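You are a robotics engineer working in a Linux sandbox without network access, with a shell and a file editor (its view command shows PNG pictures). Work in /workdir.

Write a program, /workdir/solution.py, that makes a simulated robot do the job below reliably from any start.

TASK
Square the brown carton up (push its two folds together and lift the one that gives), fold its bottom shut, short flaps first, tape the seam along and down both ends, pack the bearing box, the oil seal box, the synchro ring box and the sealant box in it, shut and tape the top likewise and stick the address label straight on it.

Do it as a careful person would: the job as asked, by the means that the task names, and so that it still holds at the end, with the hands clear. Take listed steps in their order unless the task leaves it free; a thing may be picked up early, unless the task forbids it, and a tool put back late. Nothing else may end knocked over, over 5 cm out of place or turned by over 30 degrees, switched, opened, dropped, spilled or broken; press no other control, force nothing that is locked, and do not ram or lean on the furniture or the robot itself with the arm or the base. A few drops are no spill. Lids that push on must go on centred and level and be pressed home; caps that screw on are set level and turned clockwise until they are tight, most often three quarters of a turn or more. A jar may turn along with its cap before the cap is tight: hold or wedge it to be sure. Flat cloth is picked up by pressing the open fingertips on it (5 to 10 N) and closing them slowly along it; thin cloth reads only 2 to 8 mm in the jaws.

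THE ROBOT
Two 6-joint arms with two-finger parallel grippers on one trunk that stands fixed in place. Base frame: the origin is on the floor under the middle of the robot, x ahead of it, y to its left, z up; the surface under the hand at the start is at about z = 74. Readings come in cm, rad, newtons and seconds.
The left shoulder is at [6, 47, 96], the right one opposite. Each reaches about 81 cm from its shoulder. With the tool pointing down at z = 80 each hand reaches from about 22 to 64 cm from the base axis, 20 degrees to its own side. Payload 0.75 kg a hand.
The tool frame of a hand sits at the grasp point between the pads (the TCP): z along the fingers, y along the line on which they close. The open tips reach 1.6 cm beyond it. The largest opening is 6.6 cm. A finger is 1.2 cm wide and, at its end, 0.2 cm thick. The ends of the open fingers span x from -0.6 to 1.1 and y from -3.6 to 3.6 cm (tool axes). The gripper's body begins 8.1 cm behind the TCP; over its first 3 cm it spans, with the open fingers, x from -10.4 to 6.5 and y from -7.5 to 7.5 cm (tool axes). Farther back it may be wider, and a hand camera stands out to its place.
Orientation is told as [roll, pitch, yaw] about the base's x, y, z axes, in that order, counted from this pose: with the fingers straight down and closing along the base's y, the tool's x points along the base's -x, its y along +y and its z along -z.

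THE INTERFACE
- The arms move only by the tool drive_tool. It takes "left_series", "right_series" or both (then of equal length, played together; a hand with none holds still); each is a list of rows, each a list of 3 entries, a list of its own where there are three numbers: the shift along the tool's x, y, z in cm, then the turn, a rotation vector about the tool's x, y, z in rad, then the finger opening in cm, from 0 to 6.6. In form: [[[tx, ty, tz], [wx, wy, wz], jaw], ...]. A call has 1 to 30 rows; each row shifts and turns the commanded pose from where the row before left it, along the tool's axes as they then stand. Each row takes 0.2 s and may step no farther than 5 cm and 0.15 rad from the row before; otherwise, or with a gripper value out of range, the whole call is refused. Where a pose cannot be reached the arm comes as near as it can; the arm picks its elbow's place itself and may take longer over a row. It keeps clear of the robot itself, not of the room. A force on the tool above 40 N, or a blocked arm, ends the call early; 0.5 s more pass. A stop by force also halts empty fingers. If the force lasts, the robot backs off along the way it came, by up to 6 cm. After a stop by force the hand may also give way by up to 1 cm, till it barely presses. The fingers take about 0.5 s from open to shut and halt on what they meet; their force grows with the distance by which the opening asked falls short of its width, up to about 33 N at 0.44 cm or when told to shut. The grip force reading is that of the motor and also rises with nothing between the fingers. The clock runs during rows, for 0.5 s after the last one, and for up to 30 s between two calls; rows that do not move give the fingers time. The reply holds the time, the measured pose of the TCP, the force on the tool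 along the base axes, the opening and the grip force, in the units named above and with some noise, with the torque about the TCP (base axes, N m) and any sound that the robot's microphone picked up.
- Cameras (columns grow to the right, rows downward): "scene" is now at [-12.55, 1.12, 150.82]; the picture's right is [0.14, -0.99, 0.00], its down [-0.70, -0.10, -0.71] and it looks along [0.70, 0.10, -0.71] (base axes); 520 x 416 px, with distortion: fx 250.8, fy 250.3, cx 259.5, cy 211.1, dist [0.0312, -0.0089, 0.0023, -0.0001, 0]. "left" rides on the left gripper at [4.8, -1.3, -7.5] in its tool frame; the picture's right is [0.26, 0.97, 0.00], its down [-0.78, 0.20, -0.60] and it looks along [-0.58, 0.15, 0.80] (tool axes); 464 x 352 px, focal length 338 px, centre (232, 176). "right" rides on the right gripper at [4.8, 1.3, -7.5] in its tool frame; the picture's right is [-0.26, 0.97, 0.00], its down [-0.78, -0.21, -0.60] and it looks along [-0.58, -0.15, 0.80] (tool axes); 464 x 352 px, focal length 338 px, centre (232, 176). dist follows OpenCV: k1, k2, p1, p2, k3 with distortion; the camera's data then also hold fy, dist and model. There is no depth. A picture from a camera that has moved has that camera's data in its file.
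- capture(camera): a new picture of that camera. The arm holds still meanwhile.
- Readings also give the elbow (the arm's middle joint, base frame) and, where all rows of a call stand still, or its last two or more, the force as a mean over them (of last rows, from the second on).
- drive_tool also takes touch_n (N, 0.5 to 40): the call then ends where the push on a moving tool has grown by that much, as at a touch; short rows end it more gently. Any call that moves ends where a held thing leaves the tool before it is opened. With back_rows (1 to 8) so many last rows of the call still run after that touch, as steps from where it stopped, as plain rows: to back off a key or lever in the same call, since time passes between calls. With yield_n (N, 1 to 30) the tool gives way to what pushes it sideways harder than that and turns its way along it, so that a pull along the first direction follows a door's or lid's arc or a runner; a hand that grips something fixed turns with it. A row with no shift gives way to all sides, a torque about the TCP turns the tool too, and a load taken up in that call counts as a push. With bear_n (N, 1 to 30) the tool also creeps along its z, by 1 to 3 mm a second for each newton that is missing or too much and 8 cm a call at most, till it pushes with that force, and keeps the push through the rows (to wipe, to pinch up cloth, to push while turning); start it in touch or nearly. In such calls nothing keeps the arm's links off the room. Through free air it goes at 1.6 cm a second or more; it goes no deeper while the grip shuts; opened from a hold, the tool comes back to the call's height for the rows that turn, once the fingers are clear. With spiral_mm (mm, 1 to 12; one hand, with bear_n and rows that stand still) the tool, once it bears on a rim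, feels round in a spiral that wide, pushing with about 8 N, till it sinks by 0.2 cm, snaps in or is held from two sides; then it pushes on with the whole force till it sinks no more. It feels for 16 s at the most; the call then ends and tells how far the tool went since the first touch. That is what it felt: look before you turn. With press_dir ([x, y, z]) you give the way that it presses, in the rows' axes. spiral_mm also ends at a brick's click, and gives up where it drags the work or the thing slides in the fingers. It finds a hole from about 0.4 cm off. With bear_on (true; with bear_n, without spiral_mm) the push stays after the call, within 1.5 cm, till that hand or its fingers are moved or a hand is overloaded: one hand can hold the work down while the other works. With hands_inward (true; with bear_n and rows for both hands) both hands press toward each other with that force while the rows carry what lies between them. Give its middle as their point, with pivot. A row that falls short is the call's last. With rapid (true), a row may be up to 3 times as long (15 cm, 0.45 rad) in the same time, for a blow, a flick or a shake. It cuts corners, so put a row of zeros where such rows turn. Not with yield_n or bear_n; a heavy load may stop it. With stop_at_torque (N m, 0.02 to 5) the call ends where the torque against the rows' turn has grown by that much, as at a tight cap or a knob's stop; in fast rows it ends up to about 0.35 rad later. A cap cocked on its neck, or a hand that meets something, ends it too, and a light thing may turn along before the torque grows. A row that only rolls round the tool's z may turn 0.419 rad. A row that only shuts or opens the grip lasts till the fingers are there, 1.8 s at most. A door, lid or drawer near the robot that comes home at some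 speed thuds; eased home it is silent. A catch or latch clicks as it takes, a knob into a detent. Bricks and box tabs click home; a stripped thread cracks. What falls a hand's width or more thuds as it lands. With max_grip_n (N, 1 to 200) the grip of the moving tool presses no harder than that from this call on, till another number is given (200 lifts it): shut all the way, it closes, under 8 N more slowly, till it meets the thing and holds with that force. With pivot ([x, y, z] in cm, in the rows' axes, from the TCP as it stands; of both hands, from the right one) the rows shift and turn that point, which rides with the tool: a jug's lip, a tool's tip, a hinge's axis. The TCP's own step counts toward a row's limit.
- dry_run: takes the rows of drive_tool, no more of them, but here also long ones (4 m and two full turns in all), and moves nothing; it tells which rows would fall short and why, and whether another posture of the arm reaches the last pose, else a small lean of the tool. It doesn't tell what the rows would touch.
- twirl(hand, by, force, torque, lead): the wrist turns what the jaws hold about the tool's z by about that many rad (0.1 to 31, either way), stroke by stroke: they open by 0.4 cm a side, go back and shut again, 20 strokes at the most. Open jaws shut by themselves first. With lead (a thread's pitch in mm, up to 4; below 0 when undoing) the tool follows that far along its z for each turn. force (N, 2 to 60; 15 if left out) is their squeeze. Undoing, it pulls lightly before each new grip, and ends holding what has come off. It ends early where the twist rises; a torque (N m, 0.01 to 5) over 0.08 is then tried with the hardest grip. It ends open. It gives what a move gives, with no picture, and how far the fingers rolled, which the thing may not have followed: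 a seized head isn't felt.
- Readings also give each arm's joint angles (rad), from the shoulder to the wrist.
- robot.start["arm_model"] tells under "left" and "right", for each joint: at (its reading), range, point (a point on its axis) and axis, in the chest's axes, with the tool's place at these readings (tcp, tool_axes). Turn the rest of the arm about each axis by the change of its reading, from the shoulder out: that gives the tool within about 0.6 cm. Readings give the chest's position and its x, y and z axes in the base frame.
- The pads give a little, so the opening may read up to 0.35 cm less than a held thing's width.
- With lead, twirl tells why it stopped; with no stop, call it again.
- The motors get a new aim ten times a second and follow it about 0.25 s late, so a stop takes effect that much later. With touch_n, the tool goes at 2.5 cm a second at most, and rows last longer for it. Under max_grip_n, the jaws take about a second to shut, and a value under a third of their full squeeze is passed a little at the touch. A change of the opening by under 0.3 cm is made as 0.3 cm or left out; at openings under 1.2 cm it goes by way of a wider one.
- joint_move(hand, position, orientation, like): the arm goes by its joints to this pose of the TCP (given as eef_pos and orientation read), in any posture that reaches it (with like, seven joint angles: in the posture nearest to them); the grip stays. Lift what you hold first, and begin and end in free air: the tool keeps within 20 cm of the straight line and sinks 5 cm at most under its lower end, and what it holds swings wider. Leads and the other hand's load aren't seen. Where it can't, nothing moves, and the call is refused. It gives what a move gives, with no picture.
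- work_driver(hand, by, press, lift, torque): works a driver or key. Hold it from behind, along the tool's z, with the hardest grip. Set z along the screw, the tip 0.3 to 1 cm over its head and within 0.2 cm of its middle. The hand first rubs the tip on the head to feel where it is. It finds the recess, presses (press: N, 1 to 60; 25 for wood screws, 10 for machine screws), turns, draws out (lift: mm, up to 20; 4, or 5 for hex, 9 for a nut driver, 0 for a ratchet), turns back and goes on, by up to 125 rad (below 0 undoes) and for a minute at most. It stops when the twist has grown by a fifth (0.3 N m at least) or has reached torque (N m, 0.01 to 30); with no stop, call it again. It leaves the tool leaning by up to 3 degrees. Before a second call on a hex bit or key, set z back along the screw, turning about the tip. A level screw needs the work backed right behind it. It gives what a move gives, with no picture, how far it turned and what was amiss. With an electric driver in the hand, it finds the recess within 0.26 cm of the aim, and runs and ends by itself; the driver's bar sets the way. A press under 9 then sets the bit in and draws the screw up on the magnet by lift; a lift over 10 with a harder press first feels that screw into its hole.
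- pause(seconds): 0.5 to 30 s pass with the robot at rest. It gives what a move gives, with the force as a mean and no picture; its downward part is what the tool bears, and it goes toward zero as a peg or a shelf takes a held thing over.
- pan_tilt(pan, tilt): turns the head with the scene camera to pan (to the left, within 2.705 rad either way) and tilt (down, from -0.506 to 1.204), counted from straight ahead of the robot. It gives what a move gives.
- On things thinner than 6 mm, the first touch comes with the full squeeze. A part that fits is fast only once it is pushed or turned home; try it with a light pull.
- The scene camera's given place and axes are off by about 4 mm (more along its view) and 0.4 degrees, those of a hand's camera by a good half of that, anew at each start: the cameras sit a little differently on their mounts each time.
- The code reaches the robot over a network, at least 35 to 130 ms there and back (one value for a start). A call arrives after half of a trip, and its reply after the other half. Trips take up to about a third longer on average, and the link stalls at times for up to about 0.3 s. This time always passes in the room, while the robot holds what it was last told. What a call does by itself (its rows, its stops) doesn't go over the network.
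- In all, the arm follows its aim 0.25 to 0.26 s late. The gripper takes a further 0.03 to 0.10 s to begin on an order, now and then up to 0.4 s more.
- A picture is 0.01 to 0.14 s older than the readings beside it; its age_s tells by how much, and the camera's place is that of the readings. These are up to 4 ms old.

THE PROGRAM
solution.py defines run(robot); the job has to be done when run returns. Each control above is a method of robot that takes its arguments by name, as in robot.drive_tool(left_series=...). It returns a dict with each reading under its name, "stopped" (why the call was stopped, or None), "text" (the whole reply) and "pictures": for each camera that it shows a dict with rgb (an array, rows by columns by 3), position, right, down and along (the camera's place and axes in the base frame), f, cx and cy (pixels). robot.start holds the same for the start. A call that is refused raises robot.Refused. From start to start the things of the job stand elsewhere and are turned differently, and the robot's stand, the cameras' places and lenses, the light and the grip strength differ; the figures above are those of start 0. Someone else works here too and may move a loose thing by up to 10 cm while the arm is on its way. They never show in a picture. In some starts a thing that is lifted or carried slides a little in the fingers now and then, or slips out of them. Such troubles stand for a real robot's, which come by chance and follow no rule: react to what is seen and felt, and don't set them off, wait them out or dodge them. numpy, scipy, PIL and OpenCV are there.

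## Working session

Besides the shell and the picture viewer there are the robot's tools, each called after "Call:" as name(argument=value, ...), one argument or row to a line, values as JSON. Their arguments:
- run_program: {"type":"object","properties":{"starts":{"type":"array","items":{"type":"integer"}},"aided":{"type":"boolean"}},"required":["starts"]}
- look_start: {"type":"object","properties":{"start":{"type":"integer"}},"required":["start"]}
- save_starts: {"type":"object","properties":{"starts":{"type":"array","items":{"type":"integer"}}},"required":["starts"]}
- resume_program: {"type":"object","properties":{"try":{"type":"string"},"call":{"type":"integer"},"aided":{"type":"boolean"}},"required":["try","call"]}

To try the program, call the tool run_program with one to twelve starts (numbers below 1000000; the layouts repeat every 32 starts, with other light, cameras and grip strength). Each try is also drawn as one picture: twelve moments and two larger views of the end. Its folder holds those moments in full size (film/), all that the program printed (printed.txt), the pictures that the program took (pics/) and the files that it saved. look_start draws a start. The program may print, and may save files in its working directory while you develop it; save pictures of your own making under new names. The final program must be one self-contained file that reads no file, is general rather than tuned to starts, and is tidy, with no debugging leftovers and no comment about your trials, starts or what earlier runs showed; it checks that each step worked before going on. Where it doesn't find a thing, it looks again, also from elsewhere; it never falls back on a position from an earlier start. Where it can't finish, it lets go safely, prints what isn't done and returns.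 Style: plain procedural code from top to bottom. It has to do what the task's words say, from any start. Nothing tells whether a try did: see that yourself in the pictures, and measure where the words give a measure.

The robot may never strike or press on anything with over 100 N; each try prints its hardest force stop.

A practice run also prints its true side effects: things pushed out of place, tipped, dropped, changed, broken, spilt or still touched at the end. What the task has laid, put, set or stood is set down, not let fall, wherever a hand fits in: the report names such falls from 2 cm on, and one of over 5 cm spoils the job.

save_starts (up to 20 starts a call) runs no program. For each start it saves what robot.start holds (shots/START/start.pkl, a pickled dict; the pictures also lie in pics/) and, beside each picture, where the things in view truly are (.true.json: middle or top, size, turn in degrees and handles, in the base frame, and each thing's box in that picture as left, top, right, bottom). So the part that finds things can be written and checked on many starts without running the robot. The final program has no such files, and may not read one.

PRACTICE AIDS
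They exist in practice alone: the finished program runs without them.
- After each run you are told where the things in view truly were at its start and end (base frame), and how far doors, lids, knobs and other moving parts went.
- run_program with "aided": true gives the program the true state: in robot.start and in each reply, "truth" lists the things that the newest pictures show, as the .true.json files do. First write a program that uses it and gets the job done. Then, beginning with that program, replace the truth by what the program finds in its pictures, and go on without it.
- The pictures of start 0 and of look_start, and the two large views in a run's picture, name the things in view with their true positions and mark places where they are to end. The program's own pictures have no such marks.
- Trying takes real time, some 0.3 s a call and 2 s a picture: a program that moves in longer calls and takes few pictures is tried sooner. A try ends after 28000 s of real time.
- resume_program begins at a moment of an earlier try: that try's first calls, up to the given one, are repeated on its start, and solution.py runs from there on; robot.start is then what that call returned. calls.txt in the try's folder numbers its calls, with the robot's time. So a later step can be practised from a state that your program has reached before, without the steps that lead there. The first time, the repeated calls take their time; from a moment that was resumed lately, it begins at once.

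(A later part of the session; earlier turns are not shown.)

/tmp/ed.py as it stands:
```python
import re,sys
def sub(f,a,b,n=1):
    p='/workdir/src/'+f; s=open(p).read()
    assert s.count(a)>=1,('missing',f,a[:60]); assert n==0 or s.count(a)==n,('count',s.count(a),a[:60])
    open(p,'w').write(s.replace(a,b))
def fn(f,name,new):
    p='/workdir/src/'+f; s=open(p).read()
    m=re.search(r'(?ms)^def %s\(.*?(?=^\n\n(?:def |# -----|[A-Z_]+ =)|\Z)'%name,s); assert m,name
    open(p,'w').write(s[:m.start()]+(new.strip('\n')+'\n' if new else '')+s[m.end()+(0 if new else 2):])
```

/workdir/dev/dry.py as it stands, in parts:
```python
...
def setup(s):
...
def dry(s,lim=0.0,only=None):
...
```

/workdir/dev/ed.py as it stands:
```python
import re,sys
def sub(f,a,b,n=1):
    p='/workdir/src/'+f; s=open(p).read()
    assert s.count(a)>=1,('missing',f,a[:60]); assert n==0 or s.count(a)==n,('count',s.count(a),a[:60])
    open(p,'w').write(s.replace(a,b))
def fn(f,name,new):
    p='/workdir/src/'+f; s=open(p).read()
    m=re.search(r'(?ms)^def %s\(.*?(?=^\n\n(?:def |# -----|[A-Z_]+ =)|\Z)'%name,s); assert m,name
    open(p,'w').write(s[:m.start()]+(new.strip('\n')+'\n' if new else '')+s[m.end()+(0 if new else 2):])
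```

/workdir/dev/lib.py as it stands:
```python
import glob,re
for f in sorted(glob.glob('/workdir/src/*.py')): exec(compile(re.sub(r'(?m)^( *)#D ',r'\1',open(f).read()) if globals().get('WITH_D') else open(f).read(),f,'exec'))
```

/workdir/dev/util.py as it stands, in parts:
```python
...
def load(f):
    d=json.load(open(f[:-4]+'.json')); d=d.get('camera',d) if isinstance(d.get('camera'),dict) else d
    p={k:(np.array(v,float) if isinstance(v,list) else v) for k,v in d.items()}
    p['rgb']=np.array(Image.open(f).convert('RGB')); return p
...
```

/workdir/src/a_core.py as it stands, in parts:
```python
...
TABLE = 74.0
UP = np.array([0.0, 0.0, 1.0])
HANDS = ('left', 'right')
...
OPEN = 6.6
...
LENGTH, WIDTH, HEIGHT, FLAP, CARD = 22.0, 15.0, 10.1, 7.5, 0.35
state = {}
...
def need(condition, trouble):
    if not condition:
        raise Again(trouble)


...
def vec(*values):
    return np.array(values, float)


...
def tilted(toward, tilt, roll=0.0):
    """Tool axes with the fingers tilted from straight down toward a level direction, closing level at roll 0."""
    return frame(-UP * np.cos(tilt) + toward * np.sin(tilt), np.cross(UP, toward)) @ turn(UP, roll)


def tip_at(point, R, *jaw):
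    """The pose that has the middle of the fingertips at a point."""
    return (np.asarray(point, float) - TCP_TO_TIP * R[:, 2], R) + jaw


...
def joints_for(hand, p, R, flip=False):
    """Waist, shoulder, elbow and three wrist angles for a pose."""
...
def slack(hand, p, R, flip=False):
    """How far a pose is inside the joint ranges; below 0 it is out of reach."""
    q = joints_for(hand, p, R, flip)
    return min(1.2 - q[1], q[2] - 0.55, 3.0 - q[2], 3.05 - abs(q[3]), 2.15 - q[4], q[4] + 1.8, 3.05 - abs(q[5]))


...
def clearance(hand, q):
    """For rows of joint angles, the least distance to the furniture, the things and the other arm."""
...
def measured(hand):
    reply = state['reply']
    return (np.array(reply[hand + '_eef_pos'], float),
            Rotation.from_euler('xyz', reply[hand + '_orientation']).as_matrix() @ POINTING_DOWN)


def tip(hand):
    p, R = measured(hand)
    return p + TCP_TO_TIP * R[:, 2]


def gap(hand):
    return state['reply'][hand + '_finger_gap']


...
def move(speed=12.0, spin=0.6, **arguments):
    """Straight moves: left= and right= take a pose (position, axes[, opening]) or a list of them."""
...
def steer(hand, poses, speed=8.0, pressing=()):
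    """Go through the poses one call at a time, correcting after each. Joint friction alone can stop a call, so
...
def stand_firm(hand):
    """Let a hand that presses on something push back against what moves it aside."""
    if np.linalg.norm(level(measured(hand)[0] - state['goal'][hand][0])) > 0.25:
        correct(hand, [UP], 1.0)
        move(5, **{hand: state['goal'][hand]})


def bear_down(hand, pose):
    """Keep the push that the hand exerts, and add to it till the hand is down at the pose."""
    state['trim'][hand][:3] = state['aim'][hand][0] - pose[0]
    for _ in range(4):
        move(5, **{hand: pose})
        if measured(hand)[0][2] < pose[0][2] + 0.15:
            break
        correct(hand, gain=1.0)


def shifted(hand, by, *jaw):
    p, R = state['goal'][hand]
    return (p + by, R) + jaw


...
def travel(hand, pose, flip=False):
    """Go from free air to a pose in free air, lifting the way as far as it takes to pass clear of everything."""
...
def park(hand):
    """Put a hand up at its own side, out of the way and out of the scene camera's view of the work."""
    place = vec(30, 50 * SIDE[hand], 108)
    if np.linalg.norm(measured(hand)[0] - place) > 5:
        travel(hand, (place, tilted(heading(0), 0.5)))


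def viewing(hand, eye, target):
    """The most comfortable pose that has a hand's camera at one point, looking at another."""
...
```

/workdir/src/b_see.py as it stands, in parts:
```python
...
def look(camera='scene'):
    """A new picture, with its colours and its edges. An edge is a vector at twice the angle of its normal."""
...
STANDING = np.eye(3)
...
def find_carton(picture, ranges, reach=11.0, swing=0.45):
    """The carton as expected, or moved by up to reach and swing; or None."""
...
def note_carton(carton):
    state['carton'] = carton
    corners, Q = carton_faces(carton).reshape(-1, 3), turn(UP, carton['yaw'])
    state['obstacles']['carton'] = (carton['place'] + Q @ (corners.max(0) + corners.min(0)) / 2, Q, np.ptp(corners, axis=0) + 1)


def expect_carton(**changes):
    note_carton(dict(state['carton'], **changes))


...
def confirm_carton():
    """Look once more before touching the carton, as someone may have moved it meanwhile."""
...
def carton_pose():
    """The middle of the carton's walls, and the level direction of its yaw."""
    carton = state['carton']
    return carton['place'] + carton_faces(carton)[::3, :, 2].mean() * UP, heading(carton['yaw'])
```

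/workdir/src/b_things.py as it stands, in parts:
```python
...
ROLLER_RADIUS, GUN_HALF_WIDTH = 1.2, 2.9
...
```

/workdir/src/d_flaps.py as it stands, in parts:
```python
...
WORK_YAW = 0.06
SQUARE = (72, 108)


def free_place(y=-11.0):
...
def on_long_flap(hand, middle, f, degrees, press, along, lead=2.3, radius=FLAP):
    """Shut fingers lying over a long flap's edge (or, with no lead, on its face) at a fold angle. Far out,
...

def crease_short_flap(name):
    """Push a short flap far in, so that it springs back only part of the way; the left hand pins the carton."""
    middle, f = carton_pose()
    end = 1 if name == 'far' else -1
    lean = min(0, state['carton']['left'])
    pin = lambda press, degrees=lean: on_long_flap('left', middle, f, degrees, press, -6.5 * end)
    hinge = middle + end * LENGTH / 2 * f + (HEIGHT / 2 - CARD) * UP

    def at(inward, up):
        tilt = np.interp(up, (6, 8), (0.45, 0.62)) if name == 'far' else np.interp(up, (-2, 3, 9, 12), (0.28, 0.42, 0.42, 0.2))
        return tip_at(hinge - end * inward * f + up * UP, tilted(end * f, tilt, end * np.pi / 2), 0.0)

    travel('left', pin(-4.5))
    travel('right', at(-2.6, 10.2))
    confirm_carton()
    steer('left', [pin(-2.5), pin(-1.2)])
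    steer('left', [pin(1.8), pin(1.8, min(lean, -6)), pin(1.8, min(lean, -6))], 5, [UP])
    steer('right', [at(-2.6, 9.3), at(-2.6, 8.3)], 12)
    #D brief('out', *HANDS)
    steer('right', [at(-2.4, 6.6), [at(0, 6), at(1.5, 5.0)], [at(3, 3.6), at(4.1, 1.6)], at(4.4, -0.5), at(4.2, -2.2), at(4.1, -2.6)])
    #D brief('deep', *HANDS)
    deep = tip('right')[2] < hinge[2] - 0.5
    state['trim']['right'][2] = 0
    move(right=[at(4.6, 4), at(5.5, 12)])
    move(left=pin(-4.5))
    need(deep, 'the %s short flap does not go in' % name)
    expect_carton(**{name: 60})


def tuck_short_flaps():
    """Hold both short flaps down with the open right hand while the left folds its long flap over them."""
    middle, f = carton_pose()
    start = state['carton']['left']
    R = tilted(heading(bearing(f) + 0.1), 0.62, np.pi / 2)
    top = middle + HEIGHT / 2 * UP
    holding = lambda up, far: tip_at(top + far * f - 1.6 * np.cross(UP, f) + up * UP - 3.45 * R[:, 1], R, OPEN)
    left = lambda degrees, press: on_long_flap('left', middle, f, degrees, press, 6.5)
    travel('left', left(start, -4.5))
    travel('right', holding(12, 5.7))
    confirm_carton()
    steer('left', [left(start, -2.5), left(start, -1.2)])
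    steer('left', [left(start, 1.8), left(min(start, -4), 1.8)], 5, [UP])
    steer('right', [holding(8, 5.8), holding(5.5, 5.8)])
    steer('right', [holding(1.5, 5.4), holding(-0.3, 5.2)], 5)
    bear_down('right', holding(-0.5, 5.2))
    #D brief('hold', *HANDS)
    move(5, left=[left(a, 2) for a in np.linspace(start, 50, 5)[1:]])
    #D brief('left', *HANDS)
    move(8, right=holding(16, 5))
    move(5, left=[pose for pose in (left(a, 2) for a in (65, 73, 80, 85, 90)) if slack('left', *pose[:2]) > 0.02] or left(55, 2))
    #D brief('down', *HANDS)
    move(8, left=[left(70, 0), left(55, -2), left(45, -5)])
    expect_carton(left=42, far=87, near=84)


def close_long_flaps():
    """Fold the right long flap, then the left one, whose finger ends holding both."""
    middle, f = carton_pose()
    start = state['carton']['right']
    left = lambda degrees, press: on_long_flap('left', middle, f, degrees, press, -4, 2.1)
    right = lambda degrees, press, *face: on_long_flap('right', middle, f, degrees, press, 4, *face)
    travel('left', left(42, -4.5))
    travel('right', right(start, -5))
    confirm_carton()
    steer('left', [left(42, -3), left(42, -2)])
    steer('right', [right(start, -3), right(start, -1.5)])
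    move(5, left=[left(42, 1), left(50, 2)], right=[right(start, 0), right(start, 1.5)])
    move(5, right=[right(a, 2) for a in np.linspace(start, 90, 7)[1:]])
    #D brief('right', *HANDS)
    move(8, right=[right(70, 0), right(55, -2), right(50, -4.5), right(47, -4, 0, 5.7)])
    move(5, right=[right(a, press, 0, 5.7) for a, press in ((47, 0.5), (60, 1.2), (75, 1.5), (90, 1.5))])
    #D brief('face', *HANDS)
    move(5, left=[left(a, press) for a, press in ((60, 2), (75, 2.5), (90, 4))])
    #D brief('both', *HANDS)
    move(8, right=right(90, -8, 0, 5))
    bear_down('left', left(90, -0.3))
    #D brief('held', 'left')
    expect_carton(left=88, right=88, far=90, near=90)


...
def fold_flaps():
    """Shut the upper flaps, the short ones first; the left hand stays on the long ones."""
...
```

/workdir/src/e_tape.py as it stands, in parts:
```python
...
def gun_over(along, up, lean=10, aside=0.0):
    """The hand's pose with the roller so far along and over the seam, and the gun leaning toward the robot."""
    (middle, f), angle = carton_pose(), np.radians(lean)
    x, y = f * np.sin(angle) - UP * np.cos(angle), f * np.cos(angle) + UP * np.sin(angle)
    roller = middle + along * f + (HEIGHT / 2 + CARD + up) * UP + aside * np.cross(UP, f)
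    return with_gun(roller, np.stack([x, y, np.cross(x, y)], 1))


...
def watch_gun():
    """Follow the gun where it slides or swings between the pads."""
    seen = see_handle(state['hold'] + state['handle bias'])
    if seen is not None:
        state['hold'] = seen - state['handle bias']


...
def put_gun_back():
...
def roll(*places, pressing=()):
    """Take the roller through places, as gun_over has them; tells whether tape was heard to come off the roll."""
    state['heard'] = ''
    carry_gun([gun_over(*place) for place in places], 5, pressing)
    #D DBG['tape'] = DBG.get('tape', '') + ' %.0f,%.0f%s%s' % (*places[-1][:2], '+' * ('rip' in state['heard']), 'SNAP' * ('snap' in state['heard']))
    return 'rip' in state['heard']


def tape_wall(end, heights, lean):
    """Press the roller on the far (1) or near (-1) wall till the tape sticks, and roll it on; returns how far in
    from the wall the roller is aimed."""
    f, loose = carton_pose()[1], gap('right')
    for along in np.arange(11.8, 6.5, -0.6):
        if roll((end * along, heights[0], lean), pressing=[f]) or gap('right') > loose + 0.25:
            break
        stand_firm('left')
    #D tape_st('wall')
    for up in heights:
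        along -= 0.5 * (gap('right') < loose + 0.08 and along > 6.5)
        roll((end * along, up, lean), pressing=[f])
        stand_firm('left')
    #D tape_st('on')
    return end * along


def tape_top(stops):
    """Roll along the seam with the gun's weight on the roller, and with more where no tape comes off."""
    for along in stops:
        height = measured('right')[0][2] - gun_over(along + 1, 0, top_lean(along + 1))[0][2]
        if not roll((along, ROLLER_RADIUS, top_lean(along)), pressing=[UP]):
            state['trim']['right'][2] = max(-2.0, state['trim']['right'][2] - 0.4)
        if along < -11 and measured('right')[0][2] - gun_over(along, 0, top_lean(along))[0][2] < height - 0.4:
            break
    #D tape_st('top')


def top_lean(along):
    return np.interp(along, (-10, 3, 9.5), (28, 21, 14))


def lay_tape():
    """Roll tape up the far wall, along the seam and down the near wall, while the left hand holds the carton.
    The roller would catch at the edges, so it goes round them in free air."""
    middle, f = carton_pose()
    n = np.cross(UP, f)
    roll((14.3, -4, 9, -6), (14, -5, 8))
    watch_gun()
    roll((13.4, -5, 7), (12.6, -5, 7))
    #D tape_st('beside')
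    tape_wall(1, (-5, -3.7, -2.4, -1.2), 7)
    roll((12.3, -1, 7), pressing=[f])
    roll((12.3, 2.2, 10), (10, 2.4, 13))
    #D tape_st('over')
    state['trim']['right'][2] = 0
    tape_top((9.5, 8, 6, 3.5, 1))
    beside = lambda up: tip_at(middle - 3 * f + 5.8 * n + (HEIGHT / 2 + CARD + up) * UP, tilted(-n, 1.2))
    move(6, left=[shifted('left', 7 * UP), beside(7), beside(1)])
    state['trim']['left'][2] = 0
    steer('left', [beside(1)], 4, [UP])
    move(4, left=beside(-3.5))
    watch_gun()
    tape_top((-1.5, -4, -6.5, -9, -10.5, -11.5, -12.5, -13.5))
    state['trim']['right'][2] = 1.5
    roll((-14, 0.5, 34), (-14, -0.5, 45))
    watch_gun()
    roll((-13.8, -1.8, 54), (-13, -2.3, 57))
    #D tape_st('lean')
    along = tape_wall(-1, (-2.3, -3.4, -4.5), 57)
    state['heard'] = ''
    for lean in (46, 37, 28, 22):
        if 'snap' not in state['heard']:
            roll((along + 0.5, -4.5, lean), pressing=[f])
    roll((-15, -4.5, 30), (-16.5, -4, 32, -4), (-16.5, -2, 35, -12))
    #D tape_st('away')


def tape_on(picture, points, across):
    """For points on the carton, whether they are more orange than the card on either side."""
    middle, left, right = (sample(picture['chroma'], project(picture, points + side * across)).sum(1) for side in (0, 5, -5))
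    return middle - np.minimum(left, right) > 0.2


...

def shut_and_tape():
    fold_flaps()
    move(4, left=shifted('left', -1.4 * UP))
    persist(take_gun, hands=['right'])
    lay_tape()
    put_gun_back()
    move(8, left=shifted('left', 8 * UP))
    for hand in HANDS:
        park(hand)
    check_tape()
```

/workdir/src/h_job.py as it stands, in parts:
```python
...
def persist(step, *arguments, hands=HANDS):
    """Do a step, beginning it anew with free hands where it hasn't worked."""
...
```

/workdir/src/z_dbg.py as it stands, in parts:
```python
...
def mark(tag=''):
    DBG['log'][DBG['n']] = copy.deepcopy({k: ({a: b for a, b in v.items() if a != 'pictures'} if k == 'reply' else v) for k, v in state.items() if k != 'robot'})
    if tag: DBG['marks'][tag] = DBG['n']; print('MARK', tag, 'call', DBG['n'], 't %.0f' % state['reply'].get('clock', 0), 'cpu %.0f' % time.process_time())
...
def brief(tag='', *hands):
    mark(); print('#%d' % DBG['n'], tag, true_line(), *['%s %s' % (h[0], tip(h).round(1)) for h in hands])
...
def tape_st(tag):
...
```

```bash
cd /workdir; cat > /tmp/t6.py <<'E'
exec(open('/workdir/dev/vis.py').read())
for run,ns in (('090_start1',(159,160,161,162,163,164,166,190,205)),('090_start2',(155,156,157,158,159,161,186,198,207,208,209,223,233)),('089_start12',(160,176,184,186,187,198,206)),('089_start15',(203,220,231,244,254)),('089_start20',(221,237,248,259,268))):
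    D=pickle.load(open('/workdir/runs/%s/log.pkl'%run,'rb'))
    for n,name,aim,args,out,*_ in D['calls']:
        if n in ns and 'left_eef_pos' in out:
            state['reply']=out; print(run[-7:],n,'lag',(measured('left')[0]-aim['left'][0]).round(1),'F',np.round(out['left_contact_force']),'tip',tip('left').round(1))
E
python3 /tmp/t6.py; cat dev/dry.py | head -70
```

```text
_start1 159 lag [-0.2 -0.6  3.7] F [-8. 12. 27.] tip [ 38.9 -11.4  93.8]
_start1 160 lag [-0.2 -0.6  3.7] F [-8. 11. 27.] tip [ 38.9 -11.4  93.8]
_start1 161 lag [-0.2 -0.6  3.7] F [-9. 10. 27.] tip [ 38.9 -11.4  93.8]
_start1 162 lag [-0.4 -1.2  4.5] F [-9.  8. 28.] tip [ 38.8 -11.3  93.3]
_start1 163 lag [-0.7 -1.7  5.2] F [-6.  3. 30.] tip [ 38.7 -11.2  93.3]
_start1 164 lag [-0.9 -2.2  6. ] F [-6.  1. 32.] tip [ 38.8 -11.1  93.3]
_start1 166 lag [-1.  -2.6  8.3] F [-0.  3.  4.] tip [ 39.  -11.1  93.5]
_start1 205 lag [-1.3 -1.   0.6] F [ 2. -5.  3.] tip [ 39.  -11.1  94.1]
_start2 155 lag [-0.3 -0.1 -0.3] F [-1. -0.  4.] tip [37.3 -9.4 96.1]
_start2 156 lag [-0.3 -0.1 -0.4] F [ 0. -0.  4.] tip [37.3 -9.4 96. ]
_start2 157 lag [-0.3 -0.7  3.4] F [-7.  9. 24.] tip [ 37.3 -12.   93.1]
_start2 158 lag [-0.  -0.6  2.7] F [-5.  5. 19.] tip [ 37.6 -11.8  92.4]
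_start2 159 lag [ 0.  -0.6  2.7] F [-3.  6. 18.] tip [ 37.6 -11.8  92.4]
_start2 161 lag [ 0.4 -0.6  4. ] F [-5.  7. 25.] tip [ 38.  -11.9  92.4]
_start2 186 lag [ 0.5 -0.7  4. ] F [-2.  4. 25.] tip [ 38.2 -12.   92.4]
_start2 198 lag [ 0.6 -0.8  4.3] F [-2.  4. 25.] tip [ 37.7 -11.3  92.6]
_start2 207 lag [ 0.4 -0.6  2.2] F [ 0. -0. 17.] tip [38.2 -3.7 92.4]
_start2 208 lag [ 0.  -0.2 -0.5] F [ 4. -3.  3.] tip [37.8 -3.3 92.4]
_start2 209 lag [ 0.4 -0.8  3.6] F [-6.  5. 26.] tip [38.6 -4.4 92.3]
_start2 223 lag [ 0.5 -0.8  3.7] F [-1.  1. 25.] tip [38.7 -4.4 92.3]
_start2 233 lag [ 0.5 -1.   3.7] F [ 0. -0. 24.] tip [38.3 -4.  92.3]
start12 176 lag [ 0.3 -0.6  3.2] F [ 0.  2. 20.] tip [ 37.2 -12.4  92.3]
start12 184 lag [ 0.3 -0.6  3.2] F [ 0.  0. 21.] tip [ 37.2 -12.4  92.3]
start12 186 lag [ 0.3 -0.4  2. ] F [-4.  3. 18.] tip [37.9 -4.1 92.3]
start12 198 lag [ 0.3 -0.4  2. ] F [-2.  2. 16.] tip [37.9 -4.1 92.4]
start12 206 lag [ 0.4 -0.4  2. ] F [-1.  2. 17.] tip [38.  -4.1 92.3]
start15 220 lag [ 0.  -0.4  1.8] F [ 0. -0. 14.] tip [ 37.8 -15.8  91.4]
start15 244 lag [0.4 0.  0.8] F [-1.  2. 11.] tip [39.2 -7.  91.2]
start15 254 lag [ 0.3 -0.   0.8] F [-1. -0. 10.] tip [39.2 -7.  91.2]
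start20 237 lag [-1.7 -1.9  4.1] F [-6.  1. 29.] tip [ 37.  -12.   92.6]
start20 259 lag [-0.2  0.2 -0.8] F [-3.  2.  2.] tip [41.  -0.8 89.4]
start20 268 lag [-0.2  0.2 -0.8] F [-1.  2.  2.] tip [41.  -0.8 89.3]
# kinematic dry run of the whole job on the 32 layouts, with ideal sight
import sys; sys.path.insert(0,'/workdir/dev')
exec(open('/workdir/dev/fake.py').read().split('def brief')[0])
from layouts import things, flatpose
def setup(s):
    r=Fake(); begin(r); T=things(s); A,a=flatpose(T); u=heading(a); A=np.r_[A,TABLE]
    state.pop('gun home',None)
    c=dict.fromkeys(FLAP_NAMES+('lower',),0.0); c.update(walls=2.0,attitude=LYING,place=A+18.5*u,yaw=a); note_carton(c)
    g=T.get('red tape gun') or {'centre':(45,c['place'][1]-30,76.9),'yaw':0}
    G=turn(UP,np.radians(g['yaw'])); roller=vec(*g['centre'])+G@vec(14.15,-5.05,0); state['gun']=(roller,G)
    state['obstacles']['gun'] = (roller + G @ vec(-7.4, 5.1, 0), G, (17.2, 12.6, 2 * GUN_HALF_WIDTH))
    state['obstacles']['handle'] = (roller + G @ HANDLE.mean((0, 1)), G, np.ptp(HANDLE, axis=(0, 1)))
    bx={n:(vec(*T[n]['centre'])+BOXES[n][1][2]/2*UP,np.radians(T[n]['yaw'])) for n in BOXES if n in T}
    b=T.get('order board') or {'centre':np.mean([v[0] for v in bx.values()],0),'yaw':T['bearing box']['yaw']-4}
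    state['obstacles']['board']=(vec(*b['centre'][:2],76),turn(UP,np.radians(b['yaw'])),(20,26,4))
    l=T.get('address label') or {'centre':(63,b['centre'][1]-5,81.5),'yaw':-90}; al=heading(np.radians(l['yaw']+90))
    state['label']=(vec(*l['centre']),al)
    state['obstacles']['feeder']=(vec(*l['centre'])+2.6*al-3.75*UP,turn(UP,bearing(al)),FEEDER)
    state['bx']=bx
    return r
def see_carton(*a,**k): pass
def confirm_carton(): pass
def see_gun(*a): pass
def see_label(): pass
def watch_gun(): pass
def check_tape(): pass
def need(*a): pass
def feel_table(hand,pose,heights=0): move(**{hand:pose}); return 0.0
def see_held_gun(h): return h,1
def see_handle(h): return h
def see_box(n): return state['bx'].get(n) or list(state['bx'].values())[0]
def loose_box(*a): return 1
def look(*a): return None
def in_carton(n): return True
def see_box_closely(h,n,top,yaw): return top,yaw
def find_label(p,z,reg,yaw=0): return vec(reg[0],reg[1],z),heading(yaw)
def seek(w,f,*a): return f(None)
def gap(h): return 2.2 if state.get('gg') is None else state['gg']
_squeeze=squeeze
def squeeze(*a): _squeeze(*a); return True
_relay=relay
def relay(n,top,yaw):
    sp=relay_spot(); _relay(n,top,yaw); state['bx'][n]=(sp+BOXES[n][1][2]*UP,bearing(state['goal']['left'][1][:,0])*0+0.3)
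_raise=raise_tube
def raise_tube(A,u,d): _raise(A,u,d)
_jm=joint_move
def joint_move(h,q):
    q0=joints(h); c=clearance(h,q0+(q-q0)*np.linspace(0.15,0.85,12)[:,None]).min(); state['clr']=min(state.get('clr',9),c); _jm(h,q)
def park(h): travel(h,(vec(30,50*SIDE[h],108),tilted(heading(0),.5)))
STEPS=[('sq',square_up),('stand',stand_up),('fold',fold_flaps),('take',take_gun),('lay',lay_tape),('back',put_gun_back),('park',lambda:[park(h) for h in HANDS]),('tip',tip_on_end),('upr',set_upright),('splay',splay_long_flaps)]+[('p%d'%i,lambda n=n:pack(n)) for i,n in enumerate(BOXES)]+[('fold2',fold_flaps),('park',lambda:[park(h) for h in HANDS]),('label',put_label_on),('press',press_label)]
def dry(s,lim=0.0,only=None):
    r=setup(s); out=[]
    for name,fn in STEPS:
        r.worst={}; state['clr']=9
        try: fn()
        except Failed as e: out.append('%s FAIL %s'%(name,e))
        if only and name not in only: continue
        for h,w in r.worst.items():
            if w[0]<lim: out.append('%s:%s %s%.2f'%(name,h[0],w[1],w[0]))
        if state['clr']<0.5: out.append('%s:clr%.1f'%(name,state['clr']))
    return out
if __name__=='__main__':
    for s in (list(map(int,sys.argv[1:])) or range(32)): print(s,*dry(s),sep=' | ',flush=True)
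```

```bash
cd /workdir; cat > /tmp/k1.py <<'E'
import sys; sys.path.insert(0,'/workdir/dev')
exec(open('/workdir/dev/dry.py').read().split("if __name__")[0])
r=setup(0); state['hold']=vec(18.4,-0.7,0)
for y in (-8,-12,-20):
  for x in (40,43):
    for low in (0,90):
        expect_carton(attitude=STANDING,place=vec(x,y,TABLE),yaw=0.0,walls=90,lower=low,left=90,right=90,far=90,near=90)
        state['obstacles'].pop('carton',None)
        out=[]
        for pl in ((-14,0,45),(-12,-2,57),(-12,-2,64),(-10,-4.5,64),(-12,-2,70),(-10,-4.5,70),(-10,-4.5,76)):
            p,R=gun_over(*pl)[:2]; q=joints_for('right',p,R)
            ob=state['obstacles']; state['obstacles']={'b':ob['robot base']}; c=clearance('right',q)[0]; state['obstacles']=ob
            out.append('%.2f/%.1f'%(slack('right',p,R),c))
        print(y,x,low,*out,q.round(1),p.round(1))
E
python3 /tmp/k1.py; grep -n "def carton_pose" -A12 src/b_see.py; grep -n "def see_carton" -B32 -A40 src/b_see.py
```

```text
-8 40 0 0.50/16.0 0.35/12.2 0.24/10.1 0.31/7.6 0.16/8.2 0.24/5.7 0.19/3.8 [ 1.3  0.2  2.6  2.9  1.3 -1.2] [12.9 -7.3 95.2]
-8 40 90 0.37/8.8 0.27/4.9 0.19/2.8 0.27/0.3 0.13/0.9 0.22/-1.6 0.18/-3.6 [ 1.3  0.6  2.6  2.9  1.6 -1.3] [12.9 -7.3 87.9]
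-8 43 0 0.54/16.6 0.46/12.2 0.39/10.1 0.44/7.6 0.31/8.2 0.38/5.7 0.33/3.8 [ 1.1  0.2  2.6  2.7  1.3 -1.2] [15.9 -7.3 95.2]
-8 43 90 0.46/9.8 0.40/4.9 0.33/2.8 0.40/0.3 0.27/0.9 0.35/-1.6 0.31/-3.6 [ 1.1  0.6  2.6  2.7  1.5 -1.3] [15.9 -7.3 87.9]
-12 40 0 0.39/16.0 0.30/12.2 0.26/10.1 0.26/7.6 0.22/8.2 0.24/5.7 0.23/3.8 [ 1.2  0.2  2.8  2.8  1.4 -1.3] [ 12.9 -11.3  95.2]
-12 40 90 0.29/8.8 0.25/4.9 0.23/2.8 0.27/0.3 0.19/0.9 0.28/-1.6 0.25/-3.6 [ 1.2  0.6  2.7  2.8  1.7 -1.4] [ 12.9 -11.3  87.9]
-12 43 0 0.44/16.6 0.35/12.2 0.30/10.1 0.32/7.6 0.27/8.2 0.29/5.7 0.27/3.8 [ 1.   0.2  2.7  2.6  1.3 -1.2] [ 15.9 -11.3  95.2]
-12 43 90 0.34/9.8 0.30/4.9 0.28/2.8 0.33/0.3 0.27/0.9 0.32/-1.6 0.33/-3.6 [ 1.   0.6  2.7  2.6  1.7 -1.4] [ 15.9 -11.3  87.9]
-20 40 0 0.22/16.0 0.10/12.2 0.04/10.1 0.05/7.6 -0.01/8.2 0.01/5.7 -0.01/3.8 [ 0.9  0.1  3.   2.5  1.5 -1.3] [ 12.9 -19.3  95.2]
-20 40 90 0.08/8.8 0.02/4.9 -0.00/2.8 0.06/0.3 -0.01/0.9 0.07/-1.6 0.08/-3.6 [ 0.9  0.7  2.9  2.4  2.  -1.6] [ 12.9 -19.3  87.9]
-20 43 0 0.28/16.6 0.16/12.2 0.10/10.1 0.13/7.6 0.05/8.2 0.09/5.7 0.06/3.8 [ 0.7  0.1  2.9  2.3  1.5 -1.3] [ 15.9 -19.3  95.2]
-20 43 90 0.16/9.8 0.10/4.9 0.07/2.8 0.14/0.3 0.05/0.9 0.13/-1.6 0.14/-3.6 [ 0.7  0.7  2.9  2.3  1.8 -1.6] [ 15.9 -19.3  87.9]
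350:def carton_pose():
351-    """The middle of the carton's walls, and the level direction of its yaw."""
352-    carton = state['carton']
353-    return carton['place'] + carton_faces(carton)[::3, :, 2].mean() * UP, heading(carton['yaw'])
305-            angles = np.arange(low, high + 1, 3.0) if step == 1 else np.clip(carton[name] + vec(-3, -1.5, 0, 1.5, 3), low, high)
306-            carton = max((dict(carton, **{name: angle}) for angle in angles), key=merit)
307-        reach, swing = 1.0, 0.04
308-    return carton
309-
310-
311-def find_carton(picture, ranges, reach=11.0, swing=0.45):
312-    """The carton as expected, or moved by up to reach and swing; or None."""
313-    expected = state['carton']
314-    guesses = [expected]
315-    if 'walls' in ranges and expected['attitude'][2, 2] == 0:
316-        guesses += [dict(expected, walls=angle) for angle in np.arange(ranges['walls'][0] + 2, ranges['walls'][1], 16)
317-                    if abs(angle - expected['walls']) > 10]
318-    best = fit_carton(picture, expected, ranges, 2.0, 0.08)
319-    for guess in guesses:
320-        if best['share'] > 0.38 and guess is not expected:
321-            break
322-        best = max(best, fit_carton(picture, guess, ranges, reach, swing), key=lambda fit: fit['share'] + 0.02 * (fit is best))
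323-    #D saw(best, ranges)
324-    return best if best['share'] > 0.27 else None
325-
326-
327-def note_carton(carton):
328-    state['carton'] = carton
329-    corners, Q = carton_faces(carton).reshape(-1, 3), turn(UP, carton['yaw'])
330-    state['obstacles']['carton'] = (carton['place'] + Q @ (corners.max(0) + corners.min(0)) / 2, Q, np.ptp(corners, axis=0) + 1)
331-
332-
333-def expect_carton(**changes):
334-    note_carton(dict(state['carton'], **changes))
335-
336-
337:def see_carton(free_hands=(), **ranges):
338-    note_carton(seek('the carton', lambda picture: find_carton(picture, ranges), free_hands))
339-
340-
341-def confirm_carton():
342-    """Look once more before touching the carton, as someone may have moved it meanwhile."""
343-    before = state['carton']
344-    see_carton()
345-    if np.linalg.norm(state['carton']['place'] - before['place']) + 10 * abs(state['carton']['yaw'] - before['yaw']) > 1.5:
346-        raise Again('the carton has been moved')
347-    note_carton(before)
348-
349-
350-def carton_pose():
351-    """The middle of the carton's walls, and the level direction of its yaw."""
352-    carton = state['carton']
353-    return carton['place'] + carton_faces(carton)[::3, :, 2].mean() * UP, heading(carton['yaw'])
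```

```bash
cd /workdir
python3 - <<'E'
exec(open('/workdir/dev/ed.py').read())
sub('a_core','''def bear_down(hand, pose):''','''def press_down(hand, depth=4.2):
    """Aim a hand that rests on something so far below where it is, or less far where that is too much."""
    goal, trim = state['goal'][hand], state['trim'][hand].copy()
    for _ in range(5):
        trim[2] = measured(hand)[0][2] - depth - goal[0][2]
        state['trim'][hand] = trim.copy()
        if move(4, **{hand: goal}):
            depth *= 0.85
        elif measured(hand)[0][2] - state['aim'][hand][0][2] > depth - 0.4:
            break


def bear_down(hand, pose):''')
fn('d_flaps','crease_short_flap','''def crease_short_flap(name):
    """Push a short flap far in, so that it springs back only part of the way. The left hand pins the left wall,
    and the push begins near that wall, as it would shear the carton farther out."""
    middle, f = carton_pose()
    end, n = 1 if name == 'far' else -1, np.cross(UP, f)
    pin = lambda press: on_long_flap('left', middle, f, state['carton']['left'], press, -6.5 * end)
    hinge = middle + end * (LENGTH / 2) * f + (HEIGHT / 2 - CARD) * UP

    def at(inward, up):
        tilt = np.interp(up, (6, 8), (0.45, 0.62)) if name == 'far' else np.interp(up, (-2, 3, 9, 12), (0.28, 0.42, 0.42, 0.2))
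        aside = np.interp(up, (-0.5, 3.6), (0.5, 4.3))
        return tip_at(hinge - end * inward * f + aside * n + up * UP, tilted(end * f, tilt, end * np.pi / 2), 0.0)

    travel('left', pin(-4.5))
    travel('right', at(-2.6, 10.2))
    confirm_carton()
    steer('left', [pin(-2.5), pin(-1.2)])
    state['trim']['left'][:3] += 0.6 * n
    steer('left', [pin(1.8), pin(1.8)], 5, [UP])
    steer('right', [at(-2.6, 9.3), at(-2.6, 8.3)], 12)
    #D brief('out', *HANDS)
    for inward, up in ((-2.4, 6.6), (0, 6.2), (1.8, 5.2), (3.2, 3.9), (4.2, 2.5), (4.7, 1), (4.6, -0.7), (4.2, -2.2), (4.1, -2.6)):
        steer('right', [at(inward, up)])
        #D if up in (5.2, 2.5): brief('in', 'right')
        if tip('right')[2] > hinge[2] + up + 2.0:
            break
    #D brief('deep', *HANDS)
    deep = tip('right')[2] < hinge[2] - 0.5
    state['trim']['right'][2] = 0
    move(right=[shifted('right', (4 - up) * UP), at(5.5, 12)] if deep else shifted('right', (11 - up) * UP))
    move(left=pin(-4.5))
    need(deep, 'the %s short flap does not go in' % name)
    expect_carton(**{name: 60})
''')
sub('d_flaps','''    bear_down('left', left(90, -0.3))
''','''    press_down('left')
''')
sub('d_flaps','''    left = lambda degrees, press: on_long_flap('left', middle, f, degrees, press, -4, 2.1)
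''','''    left = lambda degrees, press: on_long_flap('left', middle, f, degrees, press, *HOLDING)
''')
sub('d_flaps','''SQUARE = (72, 108)
''','''SQUARE = (72, 108)
HOLDING = (-4, 2.1)
''')
sub('d_flaps','''    steer('left', [left(start, 1.8), left(min(start, -4), 1.8)], 5, [UP])
''','''    state['trim']['left'][:3] += 0.6 * np.cross(UP, f)
    steer('left', [left(start, 1.8), left(min(start, -2), 1.8)], 5, [UP])
''')
fn('e_tape','tape_wall','''def twist():
    """How far the roller trails, as the gun twists between the pads and forces them apart."""
    return np.clip(11 * (gap('right') - state['loose']), 0, 3.7)


def tape_wall(end, course):
    """Press the roller on the far (1) or near (-1) wall till the tape sticks, and roll it along a course of heights
    and leans; returns how far along the carton the roller is aimed."""
    f = carton_pose()[1]
    push = lambda: twist() * (end > 0) + end * (measured('right')[0] - state['goal']['right'][0]) @ f
    for along in np.arange(12.2, 6.5, -0.6):
        if roll((end * along, *course[0]), pressing=[f]) or push() > (3.8 if end > 0 else 1.8):
            break
        stand_firm('left')
    #D tape_st('wall')
    along -= 0.3
    for place in course[1:]:
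        along -= 0.4 * (push() < (1.8 if end > 0 else 0.6))
        roll((end * along, *place), pressing=[f])
        stand_firm('left')
    #D tape_st('on')
    return end * along
''')
fn('e_tape','tape_top','''def tape_top(stops):
    """Roll along the seam with the gun's weight on the roller, and with more where no tape comes off."""
    for along in stops:
        if not roll((along, ROLLER_RADIUS, top_lean(along)), pressing=[UP]) and twist() < 1.5:
            state['trim']['right'][2] = max(-2.0, state['trim']['right'][2] - 0.4)
        if along + twist() < -10.4:
            break
    #D tape_st('top')
''')
fn('e_tape','lay_tape','''def lay_tape():
    """Roll tape up the far wall, along the seam and down the near wall, while the left hand holds the carton.
    The roller leaves the carton at the edges, as the tape bridges a short way."""
    middle, f = carton_pose()
    n = np.cross(UP, f)
    roll((14.3, -4, 9, -6), (14, -4.6, 8))
    watch_gun()
    roll((13.4, -4.6, 7), (12.8, -4.6, 7))
    state['loose'] = gap('right')
    #D tape_st('beside')
    along = tape_wall(1, [(up, 7) for up in (-4.6, -3.4, -2.2, -1.0)])
    roll((along + 0.7, 0.1, 7), (11.6, 1.0, 8), pressing=[f])
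    roll((11.3, 2.6, 10), (10.4, 2.4, 13))
    #D tape_st('over')
    state['trim']['right'][2] = 0
    tape_top((10, 8.3, 6, 3.5, 1))
    beside = lambda up: tip_at(middle - 3 * f + 5.8 * n + (HEIGHT / 2 + CARD + up) * UP, tilted(-n, 1.2))
    move(6, left=[shifted('left', 8 * UP), beside(7)])
    state['trim']['left'][:3] = 0
    steer('left', [beside(1.5), beside(0)], 5, [UP])
    press_down('left')
    watch_gun()
    tape_top((-1.5, -4, -6.5, -8.8, -10.7, -11.7, -12.7, -13.7, -14.2))
    state['trim']['right'][2] += 1.0
    roll((-11.3, 2.2, 28), pressing=[UP])
    state['trim']['right'][2] = 1.5
    roll((-13.5, 2, 40), (-14, 0.5, 55))
    watch_gun()
    roll((-14, -0.5, 68))
    sag = twist() * 1.3
    roll((-13.6, sag - 2, 68), (-12.9, sag - 2, 68))
    #D tape_st('lean')
    along = tape_wall(-1, [(sag - 2, 68), (sag - 3, 66), (sag - 4, 63), (sag - 4.8, 58)])
    state['heard'] = ''
    for lean in (49, 40, 31, 23):
        if 'snap' not in state['heard']:
            roll((along + 0.3, -4.6, lean), pressing=[f])
    roll((-15, -4.5, 30), (-16.5, -4, 32, -4), (-16.5, -2, 35, -12))
    #D tape_st('away')
''')
fn('e_tape','check_tape','''def seam_taped(picture):
    """The share of the seam that tape covers."""
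    middle, f = carton_pose()
    n, seam = np.cross(UP, f), middle + (HEIGHT / 2 + CARD) * UP + np.linspace(-10.4, 10.4, 27)[:, None] * f
    return min(tape_on(picture, seam + side * n, n).mean() for side in (-0.6, 0.6))


def check_tape():
    """See that the tape covers the seam and reaches down both ends."""
    picture = look()
    carton = find_carton(picture, {})
    need(carton, 'the flaps have come open')
    note_carton(carton)
    middle, f = carton_pose()
    n, top = np.cross(UP, f), middle + (HEIGHT / 2 + CARD) * UP
    tail = lambda end: top + end * (LENGTH / 2 + CARD) * f - np.linspace(0.8, 3.0, 6)[:, None] * UP
    share = lambda end: max(tape_on(picture, tail(end) + side * n, n).mean() for side in (-1.2, 0, 1.2))
    #D print('tape seam %.2f near %.2f' % (seam_taped(picture), share(-1)))
    need(seam_taped(picture) > 0.9, 'the tape does not cover the seam')
    need(share(-1) > 0.8, 'the tape does not reach down the near end')
    travel('right', viewing('right', top + 19 * f - 14 * n + 5 * UP, tail(1)[-1]) + (OPEN,))
    picture = look('right')
    #D print('far tail %.2f' % share(1)); mark()
    need(share(1) > 0.6, 'the tape does not reach down the far end')


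def hold_taped_flaps():
    """Put the left hand back on flaps that some tape keeps shut already."""
    holding = lambda press: on_long_flap('left', *carton_pose(), 90, press, *HOLDING)
    travel('left', holding(-5))
    confirm_carton()
    steer('left', [holding(-2.5), holding(-0.5)], 5, [UP])
    press_down('left')
''')
fn('e_tape','shut_and_tape','''def shut_and_tape():
    for hand in HANDS * (state['carton']['right'] > 80):
        park(hand)
    if state['carton']['right'] > 80 and seam_taped(look()) > 0.25:
        hold_taped_flaps()
    else:
        fold_flaps()
    persist(take_gun, hands=['right'])
    lay_tape()
    put_gun_back()
    move(8, left=shifted('left', 10 * UP))
    for hand in HANDS:
        park(hand)
    check_tape()
''')
E
grep -n "def seek" -A32 src/b_see.py; cat dev/mk.sh; for s in 0 1 2 4 5; do grep "MARK 3" runs/090_start$s/out.txt; done
dev/mk.sh <<'E'
FROM={0:(90,78),1:(90,79),2:(90,CALL2),4:(90,80),5:(90,67)}
FIRST=3
E
```

```text
250:def seek(what, finder, free_hands=HANDS):
251-    """Look for a thing with the scene camera; failing that, take the free hands away and look from other sides."""
252-    for pan in (None, HEAD_PAN + 0.35, HEAD_PAN - 0.35, HEAD_PAN):
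253-        if pan is not None:
254-            for hand in free_hands:
255-                park(hand)
256-            turn_head(pan)
257-        found = finder(look())
258-        if found is not None:
259-            if pan not in (None, HEAD_PAN):
260-                turn_head(HEAD_PAN)
261-            return found
262-    raise Failed('%s is nowhere to be seen' % what)
263-
264-
265-# ---------------------------------------------------------------- seeing the carton
266-# state['carton'] tells where and how the carton is expected: the place on the table under its middle, its yaw, its
267-# attitude and its shape. The shape, in degrees, is the angle between the walls, the fold of each of the four upper
268-# flaps, and the fold of the lower ones.
269-
270-FLAP_NAMES = ('right', 'far', 'left', 'near')
271-STANDING = np.eye(3)
272-LYING = np.array([[1.0, 0, 0], [0, 0, -1], [0, 1, 0]])
273-ON_END = np.array([[0.0, 0, -1], [0, 1, 0], [1, 0, 0]])
274-
275-
276-def carton_faces(carton):
277-    """The walls and flaps, each wall followed by its two flaps, around the carton's place and along its yaw."""
278-    a, b = (LENGTH + CARD) * heading(0), WIDTH * heading(np.radians(carton['walls'])) + vec(0, CARD, 0)
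279-    corners = np.array([-a - b, a - b, a + b, b - a]) / 2
280-    faces = []
281-    for i, name in enumerate(FLAP_NAMES):
282-        p, q = corners[i], corners[(i + 1) % 4]
#!/bin/bash
# mk.sh [< body]  -> solution.py (debug build) from src/*.py;  final.sh strips the '#D ' lines
cd /workdir; { cat src/*.py | sed 's/^\( *\)#D /\1/'; [ -t 0 ] || cat; } > solution.py; python3 -m py_compile solution.py && rm -rf __pycache__
MARK 3 shutting and taping its bottom call 78 t 106 cpu 10
MARK 3 shutting and taping its bottom call 79 t 107 cpu 8
MARK 3 shutting and taping its bottom call 73 t 99 cpu 7
MARK 3 shutting and taping its bottom call 80 t 108 cpu 7
MARK 3 shutting and taping its bottom call 67 t 95 cpu 10Traceback (most recent call last):
  File "<stdin>", line 2, in <module>
  File "<string>", line 3, in sub
FileNotFoundError: [Errno 2] No such file or directory: '/workdir/src/a_core'
```

```bash
cd /workdir; cat dev/ed.py; d=$(ls -td /tmp/bash_jobs.*/* | sed -n 2p); ls -la $d; grep -rl "def press_down" /tmp --include=* 2>/dev/null | head
```

```text
import re,sys
def sub(f,a,b,n=1):
    p='/workdir/src/'+f; s=open(p).read()
    assert s.count(a)>=1,('missing',f,a[:60]); assert n==0 or s.count(a)==n,('count',s.count(a),a[:60])
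    open(p,'w').write(s.replace(a,b))
def fn(f,name,new):
    p='/workdir/src/'+f; s=open(p).read()
    m=re.search(r'(?ms)^def %s\(.*?(?=^\n\n(?:def |# -----|[A-Z_]+ =)|\Z)'%name,s); assert m,name
    open(p,'w').write(s[:m.start()]+(new.strip('\n')+'\n' if new else '')+s[m.end()+(0 if new else 2):])
total 144
drwxr-xr-x   9 agent agent  4096 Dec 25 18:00 .
drwxr-xr-x  22 root  root   4096 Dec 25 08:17 ..
drwxr-xr-x   2 agent agent  4096 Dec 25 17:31 dev
drwxr-xr-x   3 agent agent  4096 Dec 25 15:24 old
drwxr-xr-x   2 agent agent  4096 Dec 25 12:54 pics
drwxr-xr-x 121 agent agent  4096 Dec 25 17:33 runs
drwxr-xr-x  34 agent agent  4096 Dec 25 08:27 shots
-rw-r--r--   1 agent agent 93285 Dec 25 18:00 solution.py
drwxr-xr-x   2 agent agent  4096 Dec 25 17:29 src
drwxr-xr-x   3 agent agent  4096 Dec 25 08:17 start0
```

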